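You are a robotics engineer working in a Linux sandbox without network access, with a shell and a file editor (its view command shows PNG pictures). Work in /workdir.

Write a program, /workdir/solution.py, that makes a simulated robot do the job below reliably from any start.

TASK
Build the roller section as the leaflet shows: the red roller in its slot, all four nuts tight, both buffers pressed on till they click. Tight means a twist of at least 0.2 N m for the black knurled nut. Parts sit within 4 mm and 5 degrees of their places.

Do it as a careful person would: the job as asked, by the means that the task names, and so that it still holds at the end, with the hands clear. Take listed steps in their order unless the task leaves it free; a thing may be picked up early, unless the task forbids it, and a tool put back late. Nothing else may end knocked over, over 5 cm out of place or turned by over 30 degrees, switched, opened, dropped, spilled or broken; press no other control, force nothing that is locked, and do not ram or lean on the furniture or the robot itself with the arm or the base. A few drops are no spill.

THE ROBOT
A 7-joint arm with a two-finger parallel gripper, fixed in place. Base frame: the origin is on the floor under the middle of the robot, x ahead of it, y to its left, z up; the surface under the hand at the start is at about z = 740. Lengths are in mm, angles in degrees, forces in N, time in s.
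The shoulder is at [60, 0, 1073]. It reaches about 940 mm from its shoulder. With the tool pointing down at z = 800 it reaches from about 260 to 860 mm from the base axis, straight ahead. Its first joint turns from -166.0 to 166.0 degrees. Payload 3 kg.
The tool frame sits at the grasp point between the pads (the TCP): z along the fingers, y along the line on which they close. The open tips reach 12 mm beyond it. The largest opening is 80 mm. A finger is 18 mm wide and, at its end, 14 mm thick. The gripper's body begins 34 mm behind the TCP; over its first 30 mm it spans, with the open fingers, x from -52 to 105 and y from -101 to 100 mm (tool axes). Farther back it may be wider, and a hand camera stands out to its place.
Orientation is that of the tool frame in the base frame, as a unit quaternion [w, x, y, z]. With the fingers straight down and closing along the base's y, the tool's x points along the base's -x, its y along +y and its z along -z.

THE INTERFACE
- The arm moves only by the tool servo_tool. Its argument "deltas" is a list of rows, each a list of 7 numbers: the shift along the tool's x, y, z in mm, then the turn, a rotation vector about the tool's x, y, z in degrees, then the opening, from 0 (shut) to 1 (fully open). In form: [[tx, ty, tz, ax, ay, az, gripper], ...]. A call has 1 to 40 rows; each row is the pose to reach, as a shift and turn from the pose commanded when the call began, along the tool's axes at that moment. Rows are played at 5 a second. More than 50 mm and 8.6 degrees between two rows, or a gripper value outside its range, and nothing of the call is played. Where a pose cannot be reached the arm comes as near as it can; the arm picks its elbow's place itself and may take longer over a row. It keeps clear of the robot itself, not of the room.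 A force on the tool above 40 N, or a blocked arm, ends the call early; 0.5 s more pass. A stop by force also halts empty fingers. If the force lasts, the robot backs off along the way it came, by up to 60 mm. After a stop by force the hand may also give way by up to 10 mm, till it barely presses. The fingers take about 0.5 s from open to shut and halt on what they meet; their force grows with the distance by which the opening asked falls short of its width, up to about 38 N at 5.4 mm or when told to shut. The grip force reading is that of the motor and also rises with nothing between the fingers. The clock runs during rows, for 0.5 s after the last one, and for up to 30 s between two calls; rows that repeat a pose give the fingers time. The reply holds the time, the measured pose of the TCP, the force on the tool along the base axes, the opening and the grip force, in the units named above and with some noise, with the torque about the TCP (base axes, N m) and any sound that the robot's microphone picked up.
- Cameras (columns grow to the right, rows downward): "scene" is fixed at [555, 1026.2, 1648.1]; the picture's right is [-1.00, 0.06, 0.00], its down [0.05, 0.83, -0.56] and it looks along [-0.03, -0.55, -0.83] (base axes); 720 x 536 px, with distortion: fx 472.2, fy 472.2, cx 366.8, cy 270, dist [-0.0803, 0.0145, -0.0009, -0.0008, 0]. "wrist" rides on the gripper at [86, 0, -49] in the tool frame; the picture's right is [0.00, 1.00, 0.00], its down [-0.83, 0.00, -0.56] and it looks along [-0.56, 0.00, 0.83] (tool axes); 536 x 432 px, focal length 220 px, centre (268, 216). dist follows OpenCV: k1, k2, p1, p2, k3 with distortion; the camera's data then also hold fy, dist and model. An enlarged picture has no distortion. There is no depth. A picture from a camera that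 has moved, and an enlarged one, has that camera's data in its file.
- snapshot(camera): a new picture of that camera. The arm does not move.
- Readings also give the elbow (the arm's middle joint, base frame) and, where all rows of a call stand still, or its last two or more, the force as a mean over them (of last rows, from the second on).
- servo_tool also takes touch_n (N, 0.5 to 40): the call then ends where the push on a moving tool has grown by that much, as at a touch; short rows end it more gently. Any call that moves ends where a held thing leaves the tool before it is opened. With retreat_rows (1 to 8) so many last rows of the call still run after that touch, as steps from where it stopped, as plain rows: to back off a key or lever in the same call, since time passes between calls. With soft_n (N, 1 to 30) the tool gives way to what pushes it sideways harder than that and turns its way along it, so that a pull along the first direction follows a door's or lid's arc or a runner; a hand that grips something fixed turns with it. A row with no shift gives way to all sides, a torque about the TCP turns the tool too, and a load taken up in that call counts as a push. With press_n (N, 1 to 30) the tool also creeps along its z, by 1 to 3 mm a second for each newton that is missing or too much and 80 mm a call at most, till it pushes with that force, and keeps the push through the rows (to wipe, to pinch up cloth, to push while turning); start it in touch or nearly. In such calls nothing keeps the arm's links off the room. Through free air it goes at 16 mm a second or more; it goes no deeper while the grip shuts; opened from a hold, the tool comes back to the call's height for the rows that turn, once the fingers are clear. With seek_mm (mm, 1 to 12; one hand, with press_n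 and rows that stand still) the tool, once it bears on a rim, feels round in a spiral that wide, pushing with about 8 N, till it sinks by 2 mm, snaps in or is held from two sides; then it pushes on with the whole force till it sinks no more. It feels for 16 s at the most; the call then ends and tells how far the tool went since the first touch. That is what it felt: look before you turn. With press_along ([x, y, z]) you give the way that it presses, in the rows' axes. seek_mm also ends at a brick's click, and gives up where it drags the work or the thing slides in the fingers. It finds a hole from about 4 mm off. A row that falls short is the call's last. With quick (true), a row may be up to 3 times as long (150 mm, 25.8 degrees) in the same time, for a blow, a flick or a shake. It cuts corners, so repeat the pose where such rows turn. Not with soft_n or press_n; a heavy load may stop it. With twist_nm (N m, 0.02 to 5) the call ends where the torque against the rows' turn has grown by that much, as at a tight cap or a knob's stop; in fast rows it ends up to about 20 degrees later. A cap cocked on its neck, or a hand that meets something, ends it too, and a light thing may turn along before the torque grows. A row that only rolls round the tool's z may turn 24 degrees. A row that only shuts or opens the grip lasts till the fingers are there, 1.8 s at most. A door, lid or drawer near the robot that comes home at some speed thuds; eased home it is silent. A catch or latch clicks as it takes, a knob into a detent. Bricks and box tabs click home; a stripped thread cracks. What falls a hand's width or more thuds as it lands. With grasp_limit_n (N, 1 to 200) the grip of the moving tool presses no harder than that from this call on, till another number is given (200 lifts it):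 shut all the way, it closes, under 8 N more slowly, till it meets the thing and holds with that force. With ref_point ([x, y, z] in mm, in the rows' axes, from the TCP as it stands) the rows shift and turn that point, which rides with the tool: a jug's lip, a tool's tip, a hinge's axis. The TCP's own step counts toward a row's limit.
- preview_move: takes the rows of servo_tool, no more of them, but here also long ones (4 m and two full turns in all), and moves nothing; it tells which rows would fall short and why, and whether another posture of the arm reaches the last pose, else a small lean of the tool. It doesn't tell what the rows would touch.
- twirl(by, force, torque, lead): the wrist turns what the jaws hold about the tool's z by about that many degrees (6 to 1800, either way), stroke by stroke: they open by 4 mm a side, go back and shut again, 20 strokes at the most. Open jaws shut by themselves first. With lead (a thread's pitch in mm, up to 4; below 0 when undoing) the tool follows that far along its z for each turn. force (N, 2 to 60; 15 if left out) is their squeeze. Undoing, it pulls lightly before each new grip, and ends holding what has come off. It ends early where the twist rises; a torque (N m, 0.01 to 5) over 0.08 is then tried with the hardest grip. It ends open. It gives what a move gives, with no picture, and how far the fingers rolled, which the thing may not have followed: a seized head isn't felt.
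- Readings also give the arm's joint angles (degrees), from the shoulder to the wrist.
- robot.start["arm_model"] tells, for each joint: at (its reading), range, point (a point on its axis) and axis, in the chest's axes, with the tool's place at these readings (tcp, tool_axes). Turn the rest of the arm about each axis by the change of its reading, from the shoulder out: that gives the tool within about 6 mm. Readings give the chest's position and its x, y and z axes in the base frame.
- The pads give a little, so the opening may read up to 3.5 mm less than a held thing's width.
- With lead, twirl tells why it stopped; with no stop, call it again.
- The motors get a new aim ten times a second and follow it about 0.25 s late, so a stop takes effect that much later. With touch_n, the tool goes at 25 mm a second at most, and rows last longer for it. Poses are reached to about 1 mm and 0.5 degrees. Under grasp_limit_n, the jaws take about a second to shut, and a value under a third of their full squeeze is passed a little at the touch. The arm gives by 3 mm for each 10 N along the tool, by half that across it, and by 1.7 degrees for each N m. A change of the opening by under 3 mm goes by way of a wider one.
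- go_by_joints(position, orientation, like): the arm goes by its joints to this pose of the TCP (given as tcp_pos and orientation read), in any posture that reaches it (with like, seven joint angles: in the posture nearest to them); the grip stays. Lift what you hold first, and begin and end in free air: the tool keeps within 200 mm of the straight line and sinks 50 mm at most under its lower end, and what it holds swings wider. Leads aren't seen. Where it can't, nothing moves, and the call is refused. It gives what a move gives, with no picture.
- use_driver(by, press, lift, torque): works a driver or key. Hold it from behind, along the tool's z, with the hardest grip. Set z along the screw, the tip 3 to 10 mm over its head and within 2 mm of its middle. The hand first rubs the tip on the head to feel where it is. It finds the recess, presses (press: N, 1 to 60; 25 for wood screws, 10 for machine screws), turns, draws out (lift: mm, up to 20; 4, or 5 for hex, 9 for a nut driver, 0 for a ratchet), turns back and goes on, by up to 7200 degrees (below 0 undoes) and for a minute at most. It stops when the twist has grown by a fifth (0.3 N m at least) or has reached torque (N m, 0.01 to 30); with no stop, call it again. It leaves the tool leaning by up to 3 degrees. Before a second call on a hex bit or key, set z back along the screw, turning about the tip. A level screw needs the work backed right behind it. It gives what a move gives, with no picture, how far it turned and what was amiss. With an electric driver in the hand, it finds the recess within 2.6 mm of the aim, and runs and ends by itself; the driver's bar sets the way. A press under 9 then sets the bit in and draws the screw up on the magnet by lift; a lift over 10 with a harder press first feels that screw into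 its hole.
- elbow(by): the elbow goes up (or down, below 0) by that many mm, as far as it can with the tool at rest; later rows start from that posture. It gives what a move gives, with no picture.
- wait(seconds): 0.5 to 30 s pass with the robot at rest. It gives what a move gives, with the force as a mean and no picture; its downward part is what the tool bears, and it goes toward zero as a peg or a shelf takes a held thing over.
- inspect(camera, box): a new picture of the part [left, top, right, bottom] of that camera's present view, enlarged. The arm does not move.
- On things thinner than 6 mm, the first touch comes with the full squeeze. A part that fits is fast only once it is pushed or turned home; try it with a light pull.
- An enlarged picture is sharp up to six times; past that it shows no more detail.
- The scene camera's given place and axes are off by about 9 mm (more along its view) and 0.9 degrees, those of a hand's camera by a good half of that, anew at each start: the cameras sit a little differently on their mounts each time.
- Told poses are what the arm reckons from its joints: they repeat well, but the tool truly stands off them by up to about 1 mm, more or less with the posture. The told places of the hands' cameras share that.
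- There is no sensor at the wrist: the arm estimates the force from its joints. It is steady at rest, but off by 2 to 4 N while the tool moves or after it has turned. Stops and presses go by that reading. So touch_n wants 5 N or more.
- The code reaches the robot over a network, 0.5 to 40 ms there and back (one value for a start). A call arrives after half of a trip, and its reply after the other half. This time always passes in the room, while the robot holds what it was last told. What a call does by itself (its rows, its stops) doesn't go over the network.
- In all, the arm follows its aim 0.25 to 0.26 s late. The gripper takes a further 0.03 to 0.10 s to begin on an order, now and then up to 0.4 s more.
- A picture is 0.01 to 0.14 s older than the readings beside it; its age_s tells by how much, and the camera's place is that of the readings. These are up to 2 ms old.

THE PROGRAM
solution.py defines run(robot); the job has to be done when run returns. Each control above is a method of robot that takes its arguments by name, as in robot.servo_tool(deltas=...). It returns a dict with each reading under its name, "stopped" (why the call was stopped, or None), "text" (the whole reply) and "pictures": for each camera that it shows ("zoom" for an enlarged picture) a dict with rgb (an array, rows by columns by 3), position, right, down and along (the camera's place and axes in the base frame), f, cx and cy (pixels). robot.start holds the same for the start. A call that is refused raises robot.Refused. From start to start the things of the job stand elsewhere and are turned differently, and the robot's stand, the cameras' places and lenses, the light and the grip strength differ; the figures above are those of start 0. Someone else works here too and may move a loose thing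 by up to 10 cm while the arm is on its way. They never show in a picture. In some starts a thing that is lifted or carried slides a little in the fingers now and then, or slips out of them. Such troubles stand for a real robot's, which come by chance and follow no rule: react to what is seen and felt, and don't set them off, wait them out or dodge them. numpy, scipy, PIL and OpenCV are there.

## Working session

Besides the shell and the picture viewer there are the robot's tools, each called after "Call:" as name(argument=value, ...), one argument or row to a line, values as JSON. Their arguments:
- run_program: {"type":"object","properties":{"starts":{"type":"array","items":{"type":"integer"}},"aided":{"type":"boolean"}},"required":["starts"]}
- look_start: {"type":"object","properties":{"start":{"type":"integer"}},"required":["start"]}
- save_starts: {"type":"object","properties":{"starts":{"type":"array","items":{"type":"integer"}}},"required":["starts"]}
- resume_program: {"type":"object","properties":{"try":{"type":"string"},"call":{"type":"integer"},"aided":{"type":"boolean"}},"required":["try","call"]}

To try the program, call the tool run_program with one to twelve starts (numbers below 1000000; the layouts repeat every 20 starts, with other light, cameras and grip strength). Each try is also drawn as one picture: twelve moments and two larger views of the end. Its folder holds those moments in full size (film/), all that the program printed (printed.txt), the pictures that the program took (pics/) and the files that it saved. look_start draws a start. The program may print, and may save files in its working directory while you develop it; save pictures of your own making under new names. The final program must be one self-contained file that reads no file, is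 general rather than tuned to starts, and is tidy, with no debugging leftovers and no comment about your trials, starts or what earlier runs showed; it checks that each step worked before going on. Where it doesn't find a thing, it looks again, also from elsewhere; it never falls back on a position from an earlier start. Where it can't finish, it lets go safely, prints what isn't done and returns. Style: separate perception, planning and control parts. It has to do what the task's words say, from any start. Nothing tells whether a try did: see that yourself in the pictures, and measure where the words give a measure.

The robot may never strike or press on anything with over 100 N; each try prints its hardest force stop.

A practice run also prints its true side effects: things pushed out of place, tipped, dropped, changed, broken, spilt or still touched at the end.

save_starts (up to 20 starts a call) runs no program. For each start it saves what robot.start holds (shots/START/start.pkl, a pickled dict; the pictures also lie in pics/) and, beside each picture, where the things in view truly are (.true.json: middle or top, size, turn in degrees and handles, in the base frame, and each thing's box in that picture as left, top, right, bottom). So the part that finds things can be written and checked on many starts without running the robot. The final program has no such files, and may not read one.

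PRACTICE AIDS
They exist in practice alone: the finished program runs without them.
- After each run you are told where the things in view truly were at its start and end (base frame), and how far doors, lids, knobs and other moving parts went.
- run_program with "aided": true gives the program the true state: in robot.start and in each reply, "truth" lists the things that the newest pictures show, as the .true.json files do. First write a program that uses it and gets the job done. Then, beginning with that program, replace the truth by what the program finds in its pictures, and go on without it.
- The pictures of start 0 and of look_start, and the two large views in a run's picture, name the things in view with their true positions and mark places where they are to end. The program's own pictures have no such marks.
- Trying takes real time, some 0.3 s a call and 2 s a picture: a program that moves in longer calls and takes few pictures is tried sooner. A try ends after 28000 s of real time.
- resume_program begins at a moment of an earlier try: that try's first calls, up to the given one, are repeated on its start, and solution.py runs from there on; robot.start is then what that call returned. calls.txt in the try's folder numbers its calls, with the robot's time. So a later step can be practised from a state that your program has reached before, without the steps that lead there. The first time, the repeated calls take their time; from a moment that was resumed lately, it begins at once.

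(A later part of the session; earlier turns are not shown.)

```bash
cd /workdir && cat src/2_planning.py
```

```text
# ======================================================================================
# Planning
# ======================================================================================

SHOULDER, UPPER_ARM, FOREARM, WRIST_OFFSET, WRIST_HEIGHT = np.array([60.0, 0, 1073]), 326.6, 392.8, 88.0, 207.0
FOREARM_KINK, LINK_RADIUS = 12.1, 65.0
ROLL_MIDDLE, ROLL_RANGE = 225.0, 156.0
DOWN = np.diag([1.0, -1.0, -1.0])
STANDOFF, CARRY_HEIGHT = 70.0, 26.0
# A part counts as an obstacle once this share of its outline has been seen.
KNOWN = 0.6


def tool_pose(p, yaw, lean=(0, 0, 0)):
    """The tool pointing down with its x heading along yaw, then tipped by the rotation vector lean."""
    return Pose(p, turn(lean) @ turn(Z * yaw) @ DOWN)


def yaw_and_lean(tool):
    """Undoes tool_pose, counting the yaw so that it runs with the last joint."""
    lean = shortest_turn(-Z, tool.z)
    return wrap(heading(turn(-lean) @ tool.x), heading(tool.p - SHOULDER) + ROLL_MIDDLE), lean


def straight(start, goal, step, turn_step=8.0):
    """Poses from start to goal, eased at both ends, that never take the last joint past its stop."""
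    (yaw0, lean0), (yaw1, lean1) = yaw_and_lean(start), yaw_and_lean(goal)
    angle = np.hypot(yaw1 - yaw0, np.linalg.norm(lean1 - lean0))
    need = max(np.linalg.norm(goal.p - start.p) / step, angle / turn_step)
    count = int(np.ceil(need)) + 2 if need > 1 else 1
    k = np.arange(count) + 0.5
    shares = np.cumsum(np.minimum(np.minimum(k, count - k), 2))
    return [tool_pose(start.p + s * (goal.p - start.p), yaw0 + s * (yaw1 - yaw0), lean0 + s * (lean1 - lean0))
            for s in shares / shares[-1]]


def way_through(stops, step):
    return stops[:1] + [pose for a, b in zip(stops, stops[1:]) for pose in straight(a, b, step)]


def posture(tool):
    """Elbow, wrist and the last joint's distance from its middle, with the elbow up; None if out of reach."""
    flange = tool.p - WRIST_HEIGHT * tool.z
    forearm = unit(flange - SHOULDER)
    for _ in range(3):
        outward = unit(forearm - (forearm @ tool.z) * tool.z)
        wrist = flange - WRIST_OFFSET * outward
        span, way = np.linalg.norm(wrist - SHOULDER), unit(wrist - SHOULDER)
        if span > UPPER_ARM + FOREARM - 12:
            return None
        hinge = unit(np.cross(way, Z))
        lift = np.degrees(np.arccos((UPPER_ARM ** 2 + span ** 2 - FOREARM ** 2) / (2 * UPPER_ARM * span)))
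        elbow = SHOULDER + UPPER_ARM * turn(hinge * lift) @ way
        forearm = turn(-hinge * FOREARM_KINK) @ unit(wrist - elbow)
    return elbow, wrist, wrap(heading(tool.R.T @ outward) - ROLL_MIDDLE)


@functools.cache
def hand_skin(opening):
    """Points on the hand in the tool's axes, and the room that each of them should keep."""
    body = [Solid.spanning(Pose(), *span).skin(7 if span[1][2] > -60 else 16) for span in HAND_BODY]
    fingers = np.vstack([solid.skin(4) for solid in finger_solids(Pose(), opening)])
    points = np.vstack([*body, fingers])
    return points, np.where(np.arange(len(points)) < len(points) - len(fingers), 2.5, 0.5)


class World:
    """What is known of the bench: the frame, the leaflet, the wooden holders and the parts."""

    def __init__(self, frame, leaflet):
        self.frame, self.leaflet, self.wood, self.spots = frame, leaflet, None, []
        self.loose, self.fitted, self.phantoms, self.failed_grasps = [], [], [], []

    def assembly(self):
        return frame_solids(self.frame) + [solid for part in self.fitted for solid in part.solids()]

    def solids(self, without=None):
        parts = [solid for part in self.loose + self.fitted if part is not without and part.seen > KNOWN
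                 for solid in part.solids()]
        return frame_solids(self.frame) + leaflet_solids(self.leaflet) + parts

    def gaps(self, points, solids):
        """Each point's distance from the bench and the solids; only small distances are exact."""
        gaps = points[:, 2] - self.frame.p[2]
        middle = points.mean(axis=0)
        radius = np.linalg.norm(points - middle, axis=1).max() + 20
        for solid in solids:
            if solid.distance(middle[None])[0] < radius:
                gaps = np.minimum(gaps, solid.distance(points))
        return gaps

    def credit(self, part):
        """How much to believe in a part: less where a close look has shown nothing before."""
        misses = [other for other in self.phantoms if np.linalg.norm(other.pose.p - part.pose.p) < 30]
        return part.seen - 0.3 * sum(other.kind is part.kind for other in misses)

    def doubtful(self, part):
        """Whether this is a nut that may only be imagined, as black on the dark frame easily is."""
        return part.kind is NUT and self.by_frame(part) and part.seen < NUT.sure

    def in_range(self, point):
        """Whether the hand might get at something there: not too far off, and not behind the leaflet."""
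        x, y, _ = self.leaflet.local(point)
        return np.linalg.norm(level(point - SHOULDER)) < 940 and (abs(x) > LEAFLET_HALF + 10 or y < 5)

    def has_room_for(self, part):
        """Whether a part could be there: not inside the frame, and not afloat."""
        fixed = self.assembly()
        lowest = part.corners()[:, 2].min() - self.frame.p[2]
        resting = lowest < 24 or self.gaps(part.corners(), fixed).min() < 5
        core = part.pose(0.75 * part.kind.faces[0].corners) - Z * np.clip(lowest, -10, 0)
        return resting and np.mean(self.gaps(core, fixed) < -2.5) < 0.05

    def by_frame(self, part):
        return (abs(self.frame.local(part.pose.p)[:2]) < np.add(PLATE_HALF, 30)).all()

    def accounted_for(self, load):
        """Whether the whereabouts of all the parts are known."""
        known = [part for part in self.loose + self.fitted if part.seen > KNOWN]
        return all(sum(part.kind is kind for part in [*known, load]) >= kind.count for kind in KINDS)

    def clearance(self, tool, opening, solids):
        """The room to spare round the hand and the arm; below zero where the pose is not to be taken."""
        arm = posture(tool)
        if arm is None or abs(arm[2]) > ROLL_RANGE:
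            return -np.inf
        joints = (SHOULDER, arm[0], arm[1], tool.p - WRIST_HEIGHT * tool.z)
        links = np.vstack([np.linspace(a, b, 15) for a, b in zip(joints, joints[1:])])
        skin, keep = hand_skin(round(opening))
        points = tool(skin)
        gaps = self.gaps(points, solids)
        if self.wood:
            gaps = np.minimum(gaps, self.wood.distance(points))
        sway = LINK_RADIUS + max(angle_between(tool.z, -Z) - 20, 0)
        return min((gaps - keep).min(), leaflet_solids(self.leaflet)[0].distance(links).min() - sway)

    def open_approach(self, tool, opening, solids):
        """Whether the hand can come to the pose along its own axis."""
        return all(self.clearance(backed(tool, by), opening, solids) > 0 for by in (0, 12, 35, STANDOFF))

    def route(self, start, goal, opening, load=None):
        """Poses to pass on the way from start to goal. load is a carried part, posed in the tool's axes."""
        solids, skin = self.solids(), load and np.vstack([solid.skin(6) for solid in load.solids()])

        def room(tool):
            gap = self.clearance(tool, opening, solids)
            return min(gap, self.gaps(tool(skin), solids).min()) if load else gap

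        needed = min(8, room(start) - 1, room(goal) - 1)
        turning_place = self.frame.p - 40 * self.leaflet.y
        low, high = sorted((start.p[2], goal.p[2]))
        ways = list(itertools.product((high, high + 40, low + 100, low, high + 100, high + 220),
                                      ([], [Pose(turning_place, start.R)], [Pose(turning_place, goal.R)])))
        may_roll = load and load.kind is not BAR
        if may_roll:
            detours = (self.ways_down_frame if load.kind in ROLLERS else self.ways_round_frame)(start, goal)
            ways[:0] = itertools.product((high, high + 15, high + 40), detours)
        for height, detour in ways:
            stops = [start, *[Pose((*place.p[:2], height), place.R) for place in (start, *detour, goal)], goal]
            if all(room(tool) >= needed for tool in way_through(stops, 25)):
                if may_roll and self.accounted_for(load):
                    stops = [start, *self.lowered(way_through(stops[1:-1], 15), start, goal, load, room), goal]
                return [b for a, b in zip(stops, stops[1:]) if apart(a, b) > 0.01]
        raise Trouble('there is no clear way for the arm')

    def lowered(self, way, start, goal, load, room):
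        """The way brought down as near to the bench as there is room for, so that a load has no long fall."""
        def lowest(tool):
            while tool(load.corners())[:, 2].min() > self.frame.p[2] + CARRY_HEIGHT + 4 and room(tool) > 14:
                tool = tool.shifted(-4 * Z)
            return tool.p[2]

        heights = np.array([start.p[2], *map(lowest, way), goal.p[2]])
        heights = np.max([heights[:-2], heights[1:-1], heights[2:]], axis=0)
        steps = np.arange(len(way))
        heights = (heights - 18 * abs(steps - steps[:, None])).max(axis=1)
        return [Pose((*tool.p[:2], height), tool.R) for tool, height in zip(way, heights)]

    def ways_down_frame(self, start, goal):
        """A detour that brings a roller in from the frame's end, where one that slips just drops onto the rails."""
        (x, y, _), there = self.frame.local([start.p, goal.p])
        return [[Pose(self.frame((-265, 0, 0)), goal.R)]] if x < 0 and abs(y) > 20 > abs(there[1]) else []

    def ways_round_frame(self, start, goal):
        """Detours that keep a small part from being carried over the rollers, where no finger could follow it."""
        line = self.frame.local(np.linspace(start.p, goal.p, 30))
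        if not (abs(line[:, :2]) < (STUD_X - 20, PLATE_HALF[1] + 20)).all(axis=1).any():
            return []
        y = np.sign(line[-1, 1]) * (PLATE_HALF[1] + 45)
        corners = self.frame([(x, y, 0) for x in np.clip(line[[0, -1], 0], -245, 245)])
        return [[Pose(corner, tool.R) for corner, tool in zip(corners, tools)]
                for tools in ((start, goal), (start, start), (goal, goal))]


def backed(tool, by):
    return tool.shifted(-by * tool.z)


def apart(a, b, lever=57.0):
    """How far two poses differ in mm, with their turn counted at the end of a lever."""
    return np.linalg.norm(a.p - b.p) + lever * np.radians(np.linalg.norm(rotvec(a.R.T @ b.R)))


class Seat:
    """Where a part is set down, how far above that it first meets the frame, and how far it then travels on."""

    def __init__(self, name, kind, pose, entry, travel=0):
        self.name, self.kind, self.pose, self.entry = name, kind, pose, entry
        self.part = Part(kind, pose.shifted(-Z * travel), 1.0)

    def holds(self, part):
        """Whether the part, as it was seen, is in this place."""
        off = np.linalg.norm(part.corners()[:, None] - self.part.corners(), axis=2).min(axis=1).max()
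        return part.seen > 0.8 * self.kind.proof and off < 3.5


def plan_seats(world, red_slot):
    """The leaflet's steps in order. The rollers go in from the buffers' end, and the bar farther from the
    leaflet goes on first."""
    frame = world.frame
    sides = (-1, 1) if frame.local(world.leaflet.p)[1] > 0 else (1, -1)
    nut_z = RAIL_TOP + 2 * BAR.half[2] + NUT.half[2] + NUT_TRAVEL
    rollers = [(RED_ROLLER if k == red_slot else GREY_ROLLER, (x, 0, AXLE_Z)) for k, x in enumerate(SLOTS)]
    bars = [(BAR, (0, side * RAIL_Y, RAIL_TOP + BAR.half[2])) for side in sides]
    nuts = [(NUT, (x, side * RAIL_Y, nut_z)) for side in sides for x in (-STUD_X, STUD_X)]
    buffers = [(BUFFER, (PIN_X, side * PIN_Y, BLOCK_TOP + BUFFER.half[2])) for side in sides]
    groups = (('roller', rollers[::-1], 29), ('bar', bars, STUD_TOP - RAIL_TOP),
              ('nut', nuts, 4.5), ('buffer', buffers, PIN_TOP - BLOCK_TOP))
    return [Seat(f'{name} {number}', kind, frame @ Pose(place), entry, NUT_TRAVEL * (kind is NUT))
            for name, places, entry in groups for number, (kind, place) in enumerate(places, 1)]


class Hold:
    """A way to grip a part: the tool's pose in the part's axes, the width between the pads, and its cost.

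    The plain hold comes down the part's z with the pads closing along its y. It may be moved along x, and turned
    as a whole. pitch tips it about the line of closing, and lean sideways, which the closing pads then undo."""

    def __init__(self, width, rise, along=0, pitch=0, lean=0, cost=0, turned=(0, 0, 0)):
        def tool(side_lean):
            return Pose(X * along, turn(turned) @ turn(X * side_lean) @ turn(Y * pitch)) @ tool_pose(Z * rise, 0)

        self.width, self.tool, self.closed = width, tool(lean), tool(0)
        self.cost = cost + abs(lean) + abs(pitch) / 4


def both_ways(*angles):
    return list(dict.fromkeys(sign * angle for angle in angles for sign in (1, -1)))


# A roller is held by its hubs. A bar is held half a slot off its middle, so that a finger fits between two drums.
HUB_HOLDS = [Hold(74, 18.5, lean=lean, cost=3 * abs(lean)) for lean in both_ways(0, 3)]
CARRYING_HOLDS = {
    GREY_ROLLER: HUB_HOLDS,
    RED_ROLLER: HUB_HOLDS,
    BAR: [Hold(16, 10, along, lean=lean, cost=cost)
          for along, cost in ((-32, 0), (32, 8)) for lean in both_ways(0, 3, 6)],
    NUT: [Hold(26, rise, pitch=pitch, cost=rise) for rise in (12.5, 14) for pitch in both_ways(0, 10, 20)],
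    BUFFER: [Hold(24, 16, pitch=pitch) for pitch in both_ways(0, 10, 20)]}

# These holds only serve to bring a part out into the open. The slanting ones also let the hand turn it upright.
DRUM_HOLDS = ([Hold(48, 7, turned=Z * 90, pitch=pitch) for pitch in both_ways(0, 15, 30)]
              + [Hold(48, 20, turned=Z * 90, pitch=pitch) for pitch in both_ways(45, 60)]
              + [Hold(DRUM_LENGTH, 25)])
FREEING_HOLDS = {
    GREY_ROLLER: DRUM_HOLDS,
    RED_ROLLER: DRUM_HOLDS,
    BAR: [Hold(width, rise, along, lean=lean, turned=X * tipped)
          for width, rise, tipped in ((16, 10, 0), (8, 11, 90))
          for along in both_ways(32, 0, 64) for lean in both_ways(0, 7, 14)],
    NUT: [Hold(26, 15.5, pitch=pitch) for pitch in both_ways(0, 15, 30)]
         + [Hold(26, rise, pitch=pitch) for rise in (6, 12) for pitch in both_ways(90, 70, 58, 46, 135, 150)]
         + [Hold(11, rise, turned=X * 90) for rise in (5, 12)],
    BUFFER: [Hold(24, rise, pitch=pitch) for rise in (5, 10) for pitch in both_ways(90, 70, 110, 130)]
            + [Hold(24, rise, pitch=pitch) for rise in (12, 16) for pitch in both_ways(41, 45)]
            + [Hold(40, rise, turned=X * 90) for rise in (5, 12, 16)] + [Hold(24, 25)]}
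# By its end a bar can be dragged, but not lifted level.
END_HOLDS = [Hold(width, rise + shallow, along, pitch, lean, shallow + 189 - abs(along), X * tipped)
             for width, rise, tipped in ((16, 8, 0), (8, 11, 90)) for shallow in (0, 2, 4)
             for along in both_ways(189, 172) for pitch in both_ways(0, 12, 24) for lean in both_ways(0, 7, 14, 21)]
# How far a part may be tipped, and which ways it may be turned, when it is set down in the open.
RESTING_ATTITUDES = {GREY_ROLLER: ((0,), (0, 90)), RED_ROLLER: ((0,), (0, 90)), BAR: ((0, 44), (0, 180)),
                     NUT: ((0, 35, 90, 105), (0, 180)), BUFFER: ((0, 12, 90), (0, 180))}


def symmetries(part):
    """The turns that make no difference to a part."""
    if part.kind is BAR:
        return [Pose(R=turn(180 * axis)) for axis in (0 * X, X, Y, Z)]
    flips = (0,) if part.sided else (0, 180)
    return [Pose(R=turn(X * flip) @ turn(np.eye(3)[part.kind.round_axis] * spin))
            for flip in flips for spin in range(0, 360, 15)]


def ranked(part, holds, now):
    """The (tool pose, hold) pairs for a part, the least awkward first."""
    options, yaw_now = [], yaw_and_lean(now)[0]
    for symmetry, hold in itertools.product(symmetries(part), holds):
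        tool = part.pose @ symmetry @ hold.tool
        if tool.z[2] < -0.55:
            yaw, lean = yaw_and_lean(tool)
            roll = abs(yaw - heading(tool.p - SHOULDER) - ROLL_MIDDLE)
            cost = hold.cost + np.linalg.norm(lean) + abs(yaw - yaw_now) / 60 + max(0, roll - 100) / 3
            options.append((cost, tool, hold))
    return [option[1:] for option in sorted(options, key=lambda option: option[0])]


class Grasp:
    def __init__(self, tool, hold, opening):
        self.tool, self.hold, self.opening = tool, hold, opening


def grasps(world, part, holds, now, was=None):
    """Yields the grasps that the hand has room for. A part that is only imagined there gives its real self as was."""
    solids = world.solids(without=was or part)
    spares = (7,) if part.kind is NUT else (6,) if part.kind in ROLLERS else (16, 9)

    def failures(option):
        return sum(apart(option[0], failed) < 5 for failed in world.failed_grasps)

    for tool, hold in sorted(ranked(part, holds, now), key=failures):
        for opening in hold.width + np.array(spares, float):
            if world.open_approach(tool, opening, solids) and body_clears(tool, part):
                yield Grasp(tool, hold, opening)
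                break


def body_clears(tool, part):
    skin, keep = hand_skin(FULL_OPENING)
    return part.solids()[0].distance(tool(skin[keep > 1])).min() > 2


class Grip:
    """How a part sits in the hand: a hold as it was measured."""

    def __init__(self, part, hold):
        self.part, self.kind, self.tool, self.width, self.cost = part, part.kind, hold.closed, hold.width, 0

    @property
    def release(self):
        """The opening that lets go. A bar that is held on edge needs room to fall flat."""
        return min(self.width + (36 if self.width == 2 * BAR.half[2] else 9), FULL_OPENING)

    def load(self):
        return self.part.at(self.tool.inverse())


def plan_placing(world, seat, grip, now, was=None):
    """The tool's pose that brings the gripped part to its seat, or None."""
    solids, above = world.solids(without=was), {BAR: 8, NUT: 1, BUFFER: 1}.get(seat.kind, 3.5)
    opening = min(grip.release + 5, FULL_OPENING)
    for tool, _ in ranked(grip.part.at(seat.pose), [grip], now):
        if all(world.clearance(tool.shifted(Z * rise), opening, solids) > 0 for rise in (above, 40)):
            return tool
    return None


def plan_pick(world, part, seat, now, was=None):
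    """A grasp from which the part can go straight to its seat, or None."""
    usable = {}
    for grasp in grasps(world, part, CARRYING_HOLDS[part.kind], now, was):
        if grasp.hold not in usable:
            usable[grasp.hold] = plan_placing(world, seat, Grip(part, grasp.hold), now, was or part)
        if usable[grasp.hold]:
            return grasp
    return None


def choose_part(world, seat, now):
    """The loose part to take next, or None: first any that lies on the frame, then those in front of the others."""
    def rank(part):
        depth, distance = world.leaflet.local(part.pose.p)[1], np.linalg.norm(part.pose.p - seat.pose.p)
        return world.credit(part) < KNOWN or world.doubtful(part), depth + 0.3 * distance

    parts = sorted((part for part in world.loose if part.kind is seat.kind), key=rank)
    parts = [part for part in parts if world.by_frame(part) and world.credit(part) > part.kind.sure] or parts
    easy = (part for part in parts if plan_pick(world, squared(part, 25), seat, now, part))
    return next(itertools.chain(easy, parts), None)


def plan_freeing(world, part, seat, now, was=None):
    """For a part that cannot go straight to its seat: a grasp and a resting place in the open, or None. A nut or
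    buffer that cannot be set down so that it rights itself is laid crosswise on its side, for a second go.
    A bar is laid along the tops of the rollers."""
    kind, real, options = part.kind, was or part, {}
    for grasp in grasps(world, part, FREEING_HOLDS[kind] + CARRYING_HOLDS[kind], now, was):
        options.setdefault(grasp.hold, grasp)
    spots = [upright(spot, heading(spot - SHOULDER)) for spot in world.spots]
    spots.sort(key=lambda spot: np.linalg.norm(spot.p - part.pose.p))
    if kind is BAR:
        spots = [world.frame.shifted(Z * (AXLE_Z + GREY_ROLLER.half[2]))]
    for tipped, yaw, spot in itertools.product(*RESTING_ATTITUDES[kind], spots):
        if was and tipped >= 90:
            break
        height = abs(turn(X * tipped) @ kind.half)[2]
        pose = spot @ upright(Z * height, yaw) @ Pose(R=turn(X * tipped))
        rest = Seat('the resting place', kind, pose, 10)
        rest.part = squared(part.at(pose), 45)
        hold = next((hold for hold in options if plan_placing(world, rest, Grip(part, hold), now, real)), None)
        next_step = plan_freeing if tipped >= 90 else plan_pick
        if hold and next_step(world, rest.part, seat, now, real):
            return options[hold], rest
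    return None


def plan_making_way(world, roller_seat, bar_seat, now):
    """The tool's pose at which a squeeze of the drum slides a seated roller away from the bar's side, or None."""
    tool = plan_placing(world, roller_seat, Grip(roller_seat.part, Hold(DRUM_LENGTH, 28)), now)
    return tool and tool.shifted(1.4 * unit(level(world.frame.p - bar_seat.pose.p)))


def drags(world, bar, grasp, lift, swing):
    """Yields ever longer ways to drag a bar by its end, as the tool's poses and where the bar then lies: the end is
    lifted, pulled lengthwise, swung about the other end and lowered again."""
    solids, way = world.solids(without=bar), bar.pose.x * np.sign(bar.pose.local(grasp.tool.p)[0])
    small = [part.solids()[0] for part in world.loose if part.kind is not BAR]
    lifted = grasp.tool.shifted(Z * lift)

    def clear(*tools):
        return all(world.clearance(tool, grasp.hold.width, solids) > 0 for tool in tools)

    for distance in range(0, 300, 15):
        pull = unit(level(way)) * distance
        pulled, heel = lifted.shifted(pull), bar.pose.p - BAR.half[0] * way + pull
        if not clear(pulled):
            return
        swung = pulled.turned(Z * swing, heel)
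        lowered = swung.shifted(Z * (2 - lift))
        spine = np.linspace(heel, swung(Z * 8), 60)
        shadow = level(spine) + Z * (BENCH_Z + 18)
        if distance < 30 or any(solid.distance(shadow).min() < BAR.half[1] + 2 for solid in small):
            continue
        lying = bar.pose.shifted(pull * (1 - 15 / distance)).turned(Z * swing, heel)
        if not swing:
            yield [lifted, pulled], lying
        elif clear(swung, lowered) and all(thing.distance(spine).min() > 3 for thing in (*solids, world.wood)):
            yield [lifted, pulled, swung, lowered], lying


def plan_toppling(world, bar, grasp, tool, lying):
    """The tool's poses that raise the end of a bar on edge and tip it over, away from the leaflet if there is room."""
    way, solids = lying.x * np.sign(lying.local(tool.p)[0]), world.solids(without=bar)
    forward = np.sign(np.cross(Z, way) @ world.leaflet.y)
    for roll, rise in itertools.product((40 * forward, -40 * forward), (20, 26, 34)):
        spine = unit(2 * BAR.half[0] * way + Z * rise)
        rolled = tool.turned(spine * (roll + angle_about(way, tool.z, -Z)), tool(Z * 11)).shifted(Z * rise)
        if world.clearance(rolled, grasp.opening, solids) > 0:
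            return [tool.shifted(Z * rise), rolled]
    return None


def plan_pull(world, bar, seat, now):
    """For a bar that the hand cannot take by its middle: a grasp of one end, and the tool's poses that drag it
    into the open and, if it stands on edge, tip it over. None if there is no such way."""
    ends, on_edge = list(itertools.islice(grasps(world, bar, END_HOLDS, now), 6)), abs(bar.pose.z[2]) < 0.7
    for (lift, swing), grasp in itertools.product(((2, 0), (50, 12), (50, -12)), ends):
        for stops, lying in drags(world, bar, grasp, lift, swing):
            flat = upright((*lying.p[:2], BENCH_Z + BAR.half[2]), heading(lying.x)) if on_edge else lying
            if plan_pick(world, Part(BAR, flat), seat, now, bar):
                toppling = plan_toppling(world, bar, grasp, stops[-1], lying) if on_edge else []
                if toppling is not None:
                    return grasp, stops + toppling
    return None


def within_reach(tool):
    """The pose, drawn towards the robot as far as is needed to reach it with ease."""
    outward = unit(level(tool.p - SHOULDER))
    nearer = (tool.shifted(-outward * by) for by in range(0, 400, 10))
    return next((pose for pose in nearer if posture(pose.shifted(outward * 10))), tool)


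def overview_poses(frame, second):
    """High places from which the hand camera sees the whole bench, looking towards the robot or away from it."""
    inward = unit(level(SHOULDER - frame.p))
    places = ((-200, 90), (280, 130), (40, 150)) if second else ((0, -10), (-260, -30), (290, 50))
    points = [frame((x, 0, 340)) + inward * offset for x, offset in places]
    return [within_reach(tool_pose(p, heading(p - SHOULDER) + (180 if second else 335))) for p in points]


def calibration_poses(frame):
    """Low places over both ends of the frame, with the hand turned two ways."""
    yaw = wrap(heading(frame.x), heading(frame.p - SHOULDER) + 270)
    yaw += 0 if abs(yaw - heading(frame.p - SHOULDER) - 270) < 90 else 180
    poses = []
    for end, turned in ((-1, 0), (-1, -90), (1, -90), (1, 0)):
        tool = tool_pose(frame((150 * end, 0, 185)), yaw + turned)
        poses.append(tool.shifted(-25 * tool.x))
    return poses


def inspection_poses(world, part):
    """Two places from which the hand camera sees a part well."""
    middle = part.pose.p
    axis = part.pose.x if part.kind is BAR else world.frame.x
    yaw = min((wrap(heading(axis) + flip, heading(middle - SHOULDER) + 260) for flip in (0, 180)),
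              key=lambda angle: abs(angle - heading(middle - SHOULDER) - 260))
    solids, poses = world.solids(), []
    for side in (-80, 10):
        over = middle + bearing(yaw) * (100 if part.kind is BAR else 0) + side * world.leaflet.y
        options = [tool_pose(over + Z * rise + unit(level(SHOULDER - over)) * pull, yaw)
                   for pull in (0, 50, 100, 160) for rise in (115, 160, 220)]
        poses += itertools.islice((tool for tool in options if world.clearance(tool, FULL_OPENING, solids) > 12), 1)
    return poses
```

```bash
cd /workdir && cat src/3_control.py
```

```text
# ======================================================================================
# Control
# ======================================================================================

ROLL_STEP, STROKE = 23.9, 167.0
# The pads slip on a nut at about 0.0145 N m for each N of grip, so this grip tightens it well without harm.
LIGHT_GRIP, WINDING_GRIP, FULL_GRIP = 12, 30, 200


class Arm:
    """Moves the tool and keeps the latest readings. pose is where the tool is, aim where it was last told to be."""

    def __init__(self, robot):
        self.robot = robot
        self.opening, self.clicked = robot.start['gripper_width'], False
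        self.note(robot.start)

    def note(self, reply):
        w, x, y, z = reply['orientation']
        self.aim = self.pose = self.reading = Pose(reply['tcp_pos'], Rotation.from_quat([x, y, z, w]).as_matrix())
        self.width, self.elbow = reply['gripper_width'], np.array(reply['elbow'])
        self.stopped = reply['stopped']
        for sound in re.findall(r'snap|click|pop', ' '.join(re.findall(r'heard:.*', reply['text']))):
            self.clicked = sound != 'pop'

    def play(self, poses, **guards):
        """Plays the poses as rows and tells whether nothing stopped them."""
        while poses:
            rows = []
            for pose in poses[:40]:
                row = [*self.aim.local(pose.p), *rotvec(self.aim.R.T @ pose.R), min(self.opening / FULL_OPENING, 1)]
                if np.linalg.norm(row[3:6]) > 170:
                    break
                rows.append([float(value) for value in row])
            self.note(self.robot.servo_tool(deltas=rows, **guards))
            if self.stopped and 'left the tool' in self.stopped:
                raise Trouble('the part slipped out of the fingers')
            if self.stopped:
                return False
            last, poses = poses[len(rows) - 1], poses[len(rows):]
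            if apart(self.pose, last) < 1.8:
                self.aim = last.shifted(0.25 * (self.pose.p - last.p)).turned(0.25 * rotvec(self.pose.R @ last.R.T))
        return True

    def move(self, *stops, step=45.0, rest=1):
        """Goes through free air by way of the stops, and rests for so many rows at the last. With the tool
        aslant the elbow drifts to the side, so then it is raised again every few rows."""
        aslant = max(angle_between(pose.z, -Z) for pose in (self.aim, *stops)) > 27
        poses = [pose for a, b in zip((self.aim, *stops), stops) for pose in straight(a, b, step, 6 if aslant else 8)]
        poses += [stops[-1]] * rest
        batch = 12 if aslant else len(poses)
        for first in range(0, len(poses), batch):
            if first:
                self.raise_elbow()
            if not self.play(poses[first:first + batch]):
                raise Trouble(f'a move was stopped: {self.stopped}')
        if apart(self.pose, stops[-1]) > 12:
            raise Trouble('a move fell short')

    def settle(self, goal):
        """Goes to goal as exactly as the arm can."""
        for _ in range(2):
            self.move(goal, step=15, rest=2)
            if apart(self.pose, goal) < 1.2:
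                break

    def feel(self, goal, step, force):
        """Goes towards goal till it meets that force, and tells how far short of it the tool stayed."""
        self.play(straight(self.aim, goal, step) + [goal], touch_n=force)
        return np.linalg.norm(goal.p - self.pose.p)

    def set_fingers(self, opening, force=FULL_GRIP):
        self.opening = opening
        self.play([self.aim] * 3, grasp_limit_n=force)

    def press(self, force, **search):
        """Pushes straight down with that force."""
        self.play([self.aim] * 8, press_n=force, press_along=(self.aim.R.T @ -Z).tolist(), **search)

    def wind(self, start, opening, gently=False):
        """One clockwise stroke of the wrist: grips at start, turns, opens and turns back. Returns how far it
        turned and, for a gentle stroke, whether the pads rode up on the knurls of a nut that would not follow."""
        self.opening, slipped = 0, False
        self.play([start] * 3, grasp_limit_n=WINDING_GRIP)
        if gently:
            widths = [self.width]
            while len(widths) < 20 and not slipped:
                self.roll([3])
                widths.append(self.width)
                slipped = min(widths[-2:]) - min(widths) > 0.25
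            self.roll(np.linspace(0, 1.3 * KNURL_PITCH, 8))
        else:
            self.roll([*np.arange(ROLL_STEP, STROKE, ROLL_STEP), STROKE], twist_nm=1.0)
        turned, self.opening = wrap(heading(start.x) - heading(self.aim.x), 90), opening
        if not self.roll([0, *np.linspace(0, -turned, int(abs(turned) / ROLL_STEP) + 2)]):
            raise Trouble(f'a move was stopped: {self.stopped}')
        return turned, slipped

    def tug(self):
        """Grips what is between the fingers, pulls lightly and lets go. Tells whether it held."""
        start, opening = self.aim, self.opening
        self.set_fingers(0)
        held = self.feel(start.shifted(Z * 8), 1, 7) > 3
        self.feel(start, 1, 7)
        self.set_fingers(opening)
        return held

    def roll(self, angles, **guards):
        return self.play([self.aim @ Pose(R=turn(Z * angle)) for angle in angles], **guards)

    def raise_elbow(self):
        """Brings the elbow back up if it has drifted to the side."""
        model = posture(self.pose)
        if model and model[0][2] - self.elbow[2] > 6:
            self.note(self.robot.elbow(by=float(model[0][2] - self.elbow[2])))


class Eyes:
    """Takes pictures with the scene camera and the hand camera."""

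    def __init__(self, robot, arm):
        self.robot, self.arm = robot, arm
        self.scene = Camera('scene', robot.start['pictures']['scene'])
        self.wrist = Camera('wrist', robot.start['pictures']['wrist'])
        self.wrist.learn_mount(self.wrist.picture, arm.reading)
        self.bench = np.array([r * bearing(a) + Z * BENCH_Z for r in range(500, 950, 30) for a in range(-60, 90, 3)])

    def view(self, camera, picture, weight=1.0):
        if camera.on_hand:
            camera.learn_mount(picture, self.arm.reading)
            self.arm.pose = camera.tool_at(picture)
        hand = hand_solids(self.arm.pose, self.arm.width)
        blockers = hand[:1] + hand[len(HAND_BODY):] if camera.on_hand else hand
        return View(camera, picture, told_pose(picture), blockers, weight)

    def look(self, camera):
        view = self.view(camera, self.robot.snapshot(camera=camera.name)['pictures'][camera.name])
        view.balance(self.bench)
        return view

    def zoom(self, camera, points, weight=1.0):
        """An enlarged view of the points and a little round them, in a list that is empty if they are out of sight."""
        told = (self.arm.pose @ camera.mount).shifted(camera.offset) if camera.on_hand else told_pose(camera.picture)
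        whole = View(camera, camera.picture, told, [])
        points = points[whole.shows(points)]
        if not len(points):
            return []
        pixels, border = whole.project(points), 14 * whole.scale(points)[:, None]
        low, high = (pixels - border).min(axis=0), (pixels + border).max(axis=0)
        size = whole.size * np.clip(((high - low) / whole.size).max(), 1 / 5.5, 1)
        corner = np.clip((low + high - size) / 2, 0, whole.size - size)
        box = [int(value) for value in (*corner, *(corner + size))]
        return [self.view(camera, self.robot.inspect(camera=camera.name, box=box)['pictures']['zoom'], weight)]
```

```bash
cd /workdir && cat src/4_job.py
```

```text
# ======================================================================================
# The job
# ======================================================================================

HIGH_Z, ATTEMPTS = 1110.0, 10
BAR_SEARCH = 0.9 * np.array([0 * X, Y, -Y, X, -X])


class Job:
    def __init__(self, robot):
        self.troubles = (Trouble, robot.Refused)
        self.arm = Arm(robot)
        self.eyes = Eyes(robot, self.arm)
        self.world, self.grip, self.picked_at = None, None, None
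        self.seats, self.started, self.way_made_for = [], None, None
        self.surveys, self.misses = 0, collections.Counter()

    # ---- Getting to know the bench ----

    def begin(self):
        """Finds the frame and the leaflet, reads the leaflet and trues up both cameras on the frame."""
        arm, eyes = self.arm, self.eyes
        arm.opening = FULL_OPENING
        arm.move(Pose((*arm.pose.p[:2], max(HIGH_Z, arm.pose.p[2])), arm.pose.R))
        frame = self.find_frame()
        eyes.bench = frame(grid(np.arange(-450, 450, 20), np.arange(-140, 200, 20), (0,)))
        views, leaflet = [], None
        for second in (False, True):
            views += self.overview(frame, second)
            frame = spot_frame(views[-3], Chart(frame, (300, 300), 4)) or frame
            frame, seen = true_up_wrist(views, frame)
            leaflet = find_leaflet(views, Chart(frame, (500, 500), 6))
            if leaflet and seen > 0.6:
                break
        else:
            raise Trouble('the frame and the leaflet could not both be made out')
        self.world = World(frame, leaflet)
        red_slot = self.read_leaflet()
        close = []
        for tool in calibration_poses(frame):
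            self.travel(tool)
            end = np.sign(frame.local(tool.p)[0]) * grid((110, 215), (-55, 55), (0,))
            close += [eyes.look(eyes.wrist), *eyes.zoom(eyes.wrist, frame(end + Z * 40))]
        self.world.frame, seen = true_up_wrist(views + close, frame)
        if seen < 0.6:
            raise Trouble('the frame could not be measured')
        self.seats = plan_seats(self.world, red_slot)
        self.true_up_scene()
        self.take_stock(views + [eyes.look(eyes.scene)])

    def find_frame(self):
        """Looks for the frame with the scene camera, and failing that with the hand camera from several places."""
        arm, eyes = self.arm, self.eyes
        chart = Chart(upright((400, 0, BENCH_Z)), (700, 1000), 6)
        for azimuth in (None, 0, 40, -40, 80, -80):
            if azimuth is not None:
                arm.move(tool_pose(SHOULDER * X + 520 * bearing(azimuth) + Z * HIGH_Z, azimuth + 180))
            for camera in (eyes.scene, eyes.wrist):
                frame = spot_frame(eyes.look(camera), chart)
                if frame:
                    return frame
        raise Trouble('the frame is nowhere to be seen')

    def overview(self, frame, second):
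        views = []
        for tool in overview_poses(frame, second):
            self.travel(tool)
            views.append(self.eyes.look(self.eyes.wrist))
        return views

    def true_up_scene(self):
        eyes, frame = self.eyes, self.world.frame
        self.travel(overview_poses(frame, False)[0])
        views = [eyes.look(eyes.scene)]
        aim_scene(views[0], frame)
        for end in (-1, 1):
            views += eyes.zoom(eyes.scene, frame(grid((30 * end, 225 * end), (-66, 66), (0, 50))))
        true_up_scene(views, frame)

    def read_leaflet(self):
        eyes, leaflet = self.eyes, self.world.leaflet
        panel = leaflet @ SHEET @ Pose(TOP_VIEW_MIDDLE)
        corners = panel(grid(*[(-half, half) for half in TOP_VIEW_HALF], (0,)))
        for back, rise in ((230, 200), (260, 240), (200, 170)):
            place = panel.p - back * leaflet.y + Z * rise
            self.travel(tool_pose(place, heading(place - SHOULDER) + 345))
            for camera in (eyes.wrist, eyes.scene):
                slot = read_red_slot(eyes.zoom(camera, corners), leaflet)
                if slot is not None:
                    return slot
        raise Trouble('the leaflet could not be read')

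    def take_stock(self, views):
        """Notes where the loose parts and the wooden holders are."""
        world = self.world
        chart = Chart(world.frame, (620, 400), 3)
        world.loose = []
        for kind in KINDS:
            missing = kind.count - sum(part.kind is kind for part in world.fitted)
            world.loose += find_parts(views, kind, missing, chart, world)
        from_above = [view for view in views if view.camera.on_hand]
        world.wood, world.spots = Wood(from_above, chart, world.solids()), open_spots(from_above, chart, world)

    def survey(self):
        """Looks over the whole bench again, every other time from other places."""
        self.surveys += 1
        views = self.overview(self.world.frame, self.surveys % 2 == 0)
        self.world.leaflet = find_leaflet(views, Chart(self.world.frame, (500, 500), 6)) or self.world.leaflet
        self.take_stock(views + [self.eyes.look(self.eyes.scene)])

    # ---- Moving about ----

    def travel(self, goal, step=45):
        arm = self.arm
        load = self.grip and self.grip.load()
        stops = self.world.route(arm.pose, goal, max(arm.width, arm.opening), load) if self.world else [goal]
        if stops:
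            arm.move(*stops, step=min(step, 30) if load else step)
        arm.raise_elbow()

    def close_views(self, part):
        """Enlarged views of a part from where the hand is; a bar gets a whole view and one for each end."""
        eyes, corners = self.eyes, part.corners()
        if part.kind is not BAR:
            return eyes.zoom(eyes.wrist, corners)
        return [eyes.look(eyes.wrist), *[view for end in bar_ends(part) for view in eyes.zoom(eyes.wrist, end)]]

    def locate(self, part, doubt):
        """The part as it is seen from where the hand is. The scene camera only helps with a bar's slope."""
        views = self.close_views(part)
        for end in bar_ends(part) if part.kind is BAR else ():
            views += self.eyes.zoom(self.eyes.scene, end, weight=0.03)
        return refit(views, part.kind, part.pose, doubt, self.world.solids(), WIDE)

    def inspect(self, part):
        """The part as it is seen from two places close by, or None."""
        world, views = self.world, []
        self.arm.opening = FULL_OPENING
        for tool in inspection_poses(world, part):
            self.travel(tool)
            views += self.close_views(part)
        found = measure(views, part, world)
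        found.views = views
        return found if found.seen >= part.kind.proof else None

    # ---- Picking up ----

    def find_part(self, seat):
        """The loose part that is to go into the seat, measured from close by."""
        world = self.world
        if not any(part.kind is seat.kind for part in world.loose):
            self.survey()
        part = choose_part(world, seat, self.arm.pose)
        if not part:
            raise Trouble(f'no loose {seat.kind.name} is in sight')
        self.examine(part)
        return part

    def fetch(self, part, seat):
        """Gets the part into the hand, or at least into a better place."""
        ways = [(plan_pick, self.take), (plan_freeing, self.lay_in_the_open)]
        if part.kind is BAR:
            ways.append((plan_pull, self.pull_clear))
        for planner, action in ways:
            plan = planner(self.world, part, seat, self.arm.pose)
            if plan:
                return action(part, plan)
        self.forget(part.kind)
        raise Trouble(f'the hand has no room to take the {part.kind.name}')

    def take(self, part, grasp):
        arm = self.arm
        self.grasp(part, grasp)
        self.world.loose.remove(part)
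        self.grip, self.picked_at = Grip(part, grasp.hold), arm.pose
        arm.move(arm.pose.shifted(Z * 25), step=10)
        if part.kind is BAR:
            arm.move(arm.pose.shifted(Z * 45), step=20)

    def lay_in_the_open(self, part, plan):
        """Moves a part that lies awkwardly to where the hand can take it properly."""
        grasp, rest = plan
        self.take(part, grasp)
        self.arm.feel(self.line_up(rest).shifted(-Z * 2), 2, 7)
        self.let_go()
        self.world.loose.append(rest.part)

    def examine(self, part):
        """Measures a loose part from close by."""
        found = self.inspect(part)
        if not found or self.world.doubtful(found):
            self.world.phantoms.append(part)
            self.lose_track(part)
        part.pose, part.seen, part.views = found.pose, found.seen, found.views

    def forget(self, kind):
        """Drops what is known of the loose parts of a kind, so that they will be looked for again."""
        self.world.loose = [part for part in self.world.loose if part.kind is not kind]

    def lose_track(self, part):
        self.forget(part.kind)
        raise Trouble(f'the {part.kind.name} is not where it was')

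    def grasp(self, part, grasp):
        """Goes down to the part, takes a last look and grips it."""
        arm = self.arm
        self.travel(backed(grasp.tool, STANDOFF))
        arm.opening = grasp.opening
        tool = arm.feel(backed(grasp.tool, 24), 20, 10) < 3 and self.last_look(part, grasp.tool)
        there = tool and arm.feel(tool, 4, 7) < 2.5
        if there:
            arm.set_fingers(0)
        if not there or abs(arm.width - grasp.hold.width) > 3.8:
            self.world.failed_grasps.append(grasp.tool)
            arm.set_fingers(grasp.opening)
            arm.move(backed(grasp.tool, STANDOFF), step=20)
            self.lose_track(part)

    def last_look(self, part, tool):
        """The grasp corrected by one more picture, or None if the part has gone."""
        view, solids = self.eyes.look(self.eyes.wrist), self.world.solids(without=part)
        if refit([view], part.kind, part.pose, (1.5, 1.5, 0.3), solids, NARROW).seen < 0.8 * part.kind.proof:
            return None
        found = refit(part.views + [view], part.kind, part.pose, (3, 3, 0.3), solids, NARROW)
        return tool.shifted(found.pose.p - part.pose.p)

    def pull_clear(self, bar, plan):
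        """Pulls a bar out by its end to where its middle can be gripped."""
        arm, (grasp, stops) = self.arm, plan
        self.grasp(bar, grasp)
        try:
            for stop in stops:
                if arm.feel(stop, 5, 15) > 6:
                    raise Trouble('the bar caught on something')
        finally:
            arm.set_fingers(grasp.opening + 8)
            arm.move(arm.pose.shifted(Z * STANDOFF), step=20)
            self.survey()

    # ---- Putting in ----

    def measure_grip(self):
        """Sees how the part sits in the fingers now."""
        arm, grip = self.arm, self.grip
        if arm.width < grip.width / 2:
            raise Trouble(f'the {grip.kind.name} has left the fingers')
        found = self.locate(Part(grip.kind, arm.pose @ grip.tool.inverse()), (0.7, 4, 2))
        if found.seen < 0.6 * grip.kind.proof:
            self.put_back()
            raise Trouble(f'the {grip.kind.name} cannot be made out in the fingers')
        grip.tool = found.pose.inverse() @ arm.pose

    def line_up(self, seat):
        """Brings the part over its seat, and returns the tool's pose that would seat it."""
        arm, rise, goal = self.arm, Z * (seat.entry + 7), None
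        for looks in range(5):
            earlier, goal = goal, plan_placing(self.world, seat, self.grip, arm.pose)
            if not goal:
                self.put_back()
                raise Trouble(f'the {seat.kind.name} sits badly in the fingers')
            if apart(arm.pose, goal.shifted(rise)) > 30:
                self.travel(goal.shifted(rise + Z * 12))
                if arm.feel(goal.shifted(rise), 10, 10) > 8:
                    self.put_back()
                    raise Trouble(f'something is in the way over the place of {seat.name}')
            arm.settle(goal.shifted(rise))
            if earlier and apart(earlier, goal, max(seat.kind.half)) < 2 * looks:
                return goal
            self.measure_grip()
        raise Trouble(f'the {seat.kind.name} keeps shifting in the fingers')

    def place(self, seat):
        """Lowers the part into its seat and lets go."""
        self.arm.clicked = False
        goal = self.line_up(seat)
        lower = {BAR: self.lower_bar, NUT: self.lower_nut, BUFFER: self.lower_buffer}.get(seat.kind, self.lower_roller)
        if not lower(goal, seat):
            self.misses[seat] += 1
            self.arm.move(goal.shifted(Z * (seat.entry + 10)), step=8)
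            if self.misses[seat] % (len(BAR_SEARCH) if seat.kind is BAR else 2) == 0:
                self.put_back()
            raise Trouble(f'{seat.name} did not go down into its place')
        self.let_go()

    def lower_roller(self, goal, seat):
        return self.arm.feel(goal.shifted(Z * 12), 5, 7) < 3 and self.arm.feel(goal, 2, 7) < 4

    def lower_bar(self, goal, seat):
        """Goes down onto the studs, aiming a little differently after each miss, and then on past the hubs."""
        arm, frame = self.arm, self.world.frame
        goal = goal.shifted(frame.R @ BAR_SEARCH[self.misses[seat] % len(BAR_SEARCH)])
        if arm.feel(goal.shifted(Z * 10), 2, 7) > 2:
            return False
        self.measure_grip()
        holes = seat.pose.local((arm.pose @ self.grip.tool.inverse())([X * STUD_X, -X * STUD_X]))
        if holes[:, 2].max() > seat.entry - 4:
            return False
        outward = 0.6 * unit(level(seat.pose.p - frame.p))
        arm.feel(goal.shifted(outward + Z * 9), 1, 7)
        arm.feel(goal.shifted(outward + Z * 4), 1, 7)
        return True

    def make_way(self, bar_seat):
        """Slides each roller away from the bar's side, or else the bar may come to rest on its hub."""
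        arm = self.arm
        seats = [seat for seat in self.seats if seat.kind in ROLLERS]
        for seat in sorted(seats, key=lambda seat: np.linalg.norm(seat.pose.p - arm.pose.p)):
            arm.opening = FULL_OPENING
            tool = plan_making_way(self.world, seat, bar_seat, arm.pose)
            if tool:
                self.travel(tool, step=20)
                arm.set_fingers(0, LIGHT_GRIP)
                missing = arm.width < DRUM_LENGTH - 8
                arm.set_fingers(FULL_OPENING)
                if missing:
                    self.world.fitted.remove(seat.part)
                    self.lose_track(seat.part)
        arm.move(arm.aim.shifted(Z * 45), step=20)
        self.way_made_for = bar_seat

    def lower_nut(self, goal, seat):
        if self.arm.feel(goal, 1.5, 6) > 2.5:
            self.arm.press(8, seek_mm=4)
        return self.arm.pose.p[2] - goal.p[2] < 2.5

    def lower_buffer(self, goal, seat):
        """Slips the buffer over its pin. It is let go before it clicks, since a rigid grip could work it loose."""
        arm, rise = self.arm, 7
        if arm.feel(goal.shifted(Z * rise), 1.5, 7) > 6:
            arm.press(8, seek_mm=4)
        return arm.pose.p[2] - goal.p[2] < rise + 6

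    def let_go(self):
        self.arm.set_fingers(self.grip.release)
        self.grip = None
        self.arm.move(self.arm.pose.shifted(Z * 20), self.arm.pose.shifted(Z * 60), step=15)

    def put_back(self):
        """Sets the held part down where it was taken from."""
        kind = self.grip.kind
        self.travel(self.picked_at.shifted(Z * STANDOFF))
        self.arm.feel(self.picked_at, 3, 7)
        self.let_go()
        self.forget(kind)

    # ---- Making fast ----

    def find_on_post(self, seat, over):
        """From the tool pose over, sees that the nut or buffer is on its stud or pin, and how high it still sits."""
        self.travel(over)
        found = self.locate(Part(seat.kind, seat.part.pose.shifted(Z * 4)), (0.7, 4, 3))
        off = found.pose.p - seat.part.pose.p
        self.started = seat if found.seen > 0.8 * seat.kind.proof and np.linalg.norm(level(off)) < 3 else None
        if not self.started:
            self.forget(seat.kind)
            raise Trouble(f'{seat.name} is not on its post')
        return off[2]

    def tighten(self, seat):
        """Runs the nut down its whole thread, and turns on till the fingers have slipped on it three times."""
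        arm, opening = self.arm, 2 * NUT.half[0] + 6
        down = tool_pose(seat.part.pose.p + Z * 11, heading(seat.pose.p - SHOULDER) + ROLL_MIDDLE + 105)
        height = self.find_on_post(seat, down.shifted(Z * 52))
        left, slips = np.clip(height + 1.5, 0, NUT_TRAVEL), 0
        arm.opening = opening
        arm.settle(down.shifted(Z * 21))
        if arm.feel(down.shifted(Z * left), 3, 7) > 2.5:
            arm.move(down.shifted(Z * 67), step=15)
            raise Trouble(f'the fingers do not fit round {seat.name}')
        if height < 3 and not arm.tug():
            arm.move(down.shifted(Z * 67), step=15)
            self.world.loose.append(Part(NUT, seat.part.pose.turned(X * 180), 1.0, sided=True))
            self.started = None
            raise Trouble(f'{seat.name} has not taken the thread, so it is to be turned over')
        gently = False
        for _ in range(30):
            turned, slipped = arm.wind(down.shifted(Z * max(left - 0.3, 0)), opening, gently)
            left, slips = left - THREAD_PITCH * turned / 360, (slips + 1) * slipped
            gently = slipped or (left < -0.5 and not gently)
            if slips == 3 or left < -4:
                break
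        arm.move(arm.aim.shifted(Z * 20), arm.aim.shifted(Z * 60), step=15)
        turned_past_the_end = left < -4 and height < 2
        if slips < 3 and not turned_past_the_end:
            raise Trouble(f'{seat.name} did not come tight')

    def press_home(self, seat):
        """Presses on the buffer's top with shut fingers till it clicks."""
        arm = self.arm
        top = tool_pose(seat.pose.p + Z * (BUFFER.half[2] + TIP), heading(seat.pose.p - SHOULDER) + ROLL_MIDDLE + 45)
        self.find_on_post(seat, top.shifted(Z * 45))
        arm.set_fingers(0)
        arm.feel(top.shifted(Z * 12), 5, 7)
        arm.feel(top.shifted(-Z * 4), 1.5, 12)
        for force in (18, 28):
            if not arm.clicked:
                arm.press(force)
        arm.move(top.shifted(Z * 15), top.shifted(Z * 45), step=15)
        arm.set_fingers(FULL_OPENING / 2)
        if not arm.clicked:
            raise Trouble(f'{seat.name} did not click')

    def check(self, seat):
        """Looks whether the part is in its place, and if it does not seem so, looks again from elsewhere."""
        found = self.locate(seat.part, (2, 2, 3))
        if not seat.holds(found):
            found = self.inspect(seat.part)
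        if not found or not seat.holds(found):
            self.forget(seat.kind)
            if found and seat is not self.started:
                self.world.loose.append(found)
            raise Trouble(f'{seat.name} is not in its place')
        self.world.fitted.append(seat.part)

    def bring(self, seat):
        """Fetches a part and puts it in, unless one has already fallen into place."""
        for _ in range(4):
            if self.grip:
                return self.place(seat)
            part = self.find_part(seat)
            if seat.holds(part) and not part.sided:
                return self.world.loose.remove(part)
            self.fetch(part, seat)
        raise Trouble(f'the {seat.kind.name} could not be taken up')

    def install(self, seat):
        """Fits one part; one that is already on its stud or pin is only made fast."""
        if seat.kind is BAR and seat is not self.way_made_for:
            self.make_way(seat)
        if seat is not self.started:
            self.bring(seat)
        if seat.kind is NUT:
            self.tighten(seat)
        elif seat.kind is BUFFER:
            self.press_home(seat)
        self.check(seat)

    def recover(self, seat):
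        """After trouble: notes whether the part is still held, and gets the hand into the open. A nut or buffer
        that was lost close by its post may have dropped onto it."""
        arm = self.arm
        arm.set_fingers(arm.opening)
        if self.grip and arm.width < self.grip.width / 2:
            self.forget(self.grip.kind)
            self.grip = None
            if seat.kind in (NUT, BUFFER) and np.linalg.norm(level(arm.pose.p - seat.pose.p)) < 15:
                self.started = seat
        lowest = BENCH_Z + 130
        if arm.pose.p[2] < lowest:
            arm.feel(Pose((*arm.pose.p[:2], lowest), arm.pose.R), 10, 25)

    def pending(self):
        return [seat for seat in self.seats if seat.part not in self.world.fitted]

    def build(self):
        try:
            self.begin()
        except self.troubles as trouble:
            print(f'looking round: {trouble}')
            self.begin()
        failures = collections.Counter()
        while self.pending():
            seat = self.pending()[0]
            try:
                self.install(seat)
            except self.troubles as trouble:
                print(f'{seat.name}: {trouble}')
                self.recover(seat)
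                failures[seat] += 1
                if failures[seat] == ATTEMPTS:
                    raise Trouble(f'{seat.name} could not be fitted') from trouble

    def withdraw(self):
        """Sets down whatever is still held and takes the hand away from the work."""
        try:
            if self.grip:
                self.put_back()
            if self.world:
                self.travel(overview_poses(self.world.frame, False)[0])
        except self.troubles:
            if self.grip:
                self.arm.feel(Pose((*self.arm.pose.p[:2], BENCH_Z), self.arm.pose.R), 5, 7)
                self.arm.set_fingers(self.grip.release)
            self.arm.feel(self.arm.pose.shifted(Z * 100), 10, 25)


def run(robot):
    job = Job(robot)
    try:
        job.build()
        print('The roller section is built.')
    except job.troubles as trouble:
        print(f'Stopped: {trouble}. Not done: {", ".join(seat.name for seat in job.pending()) or "everything"}.')
    finally:
        job.withdraw()
```

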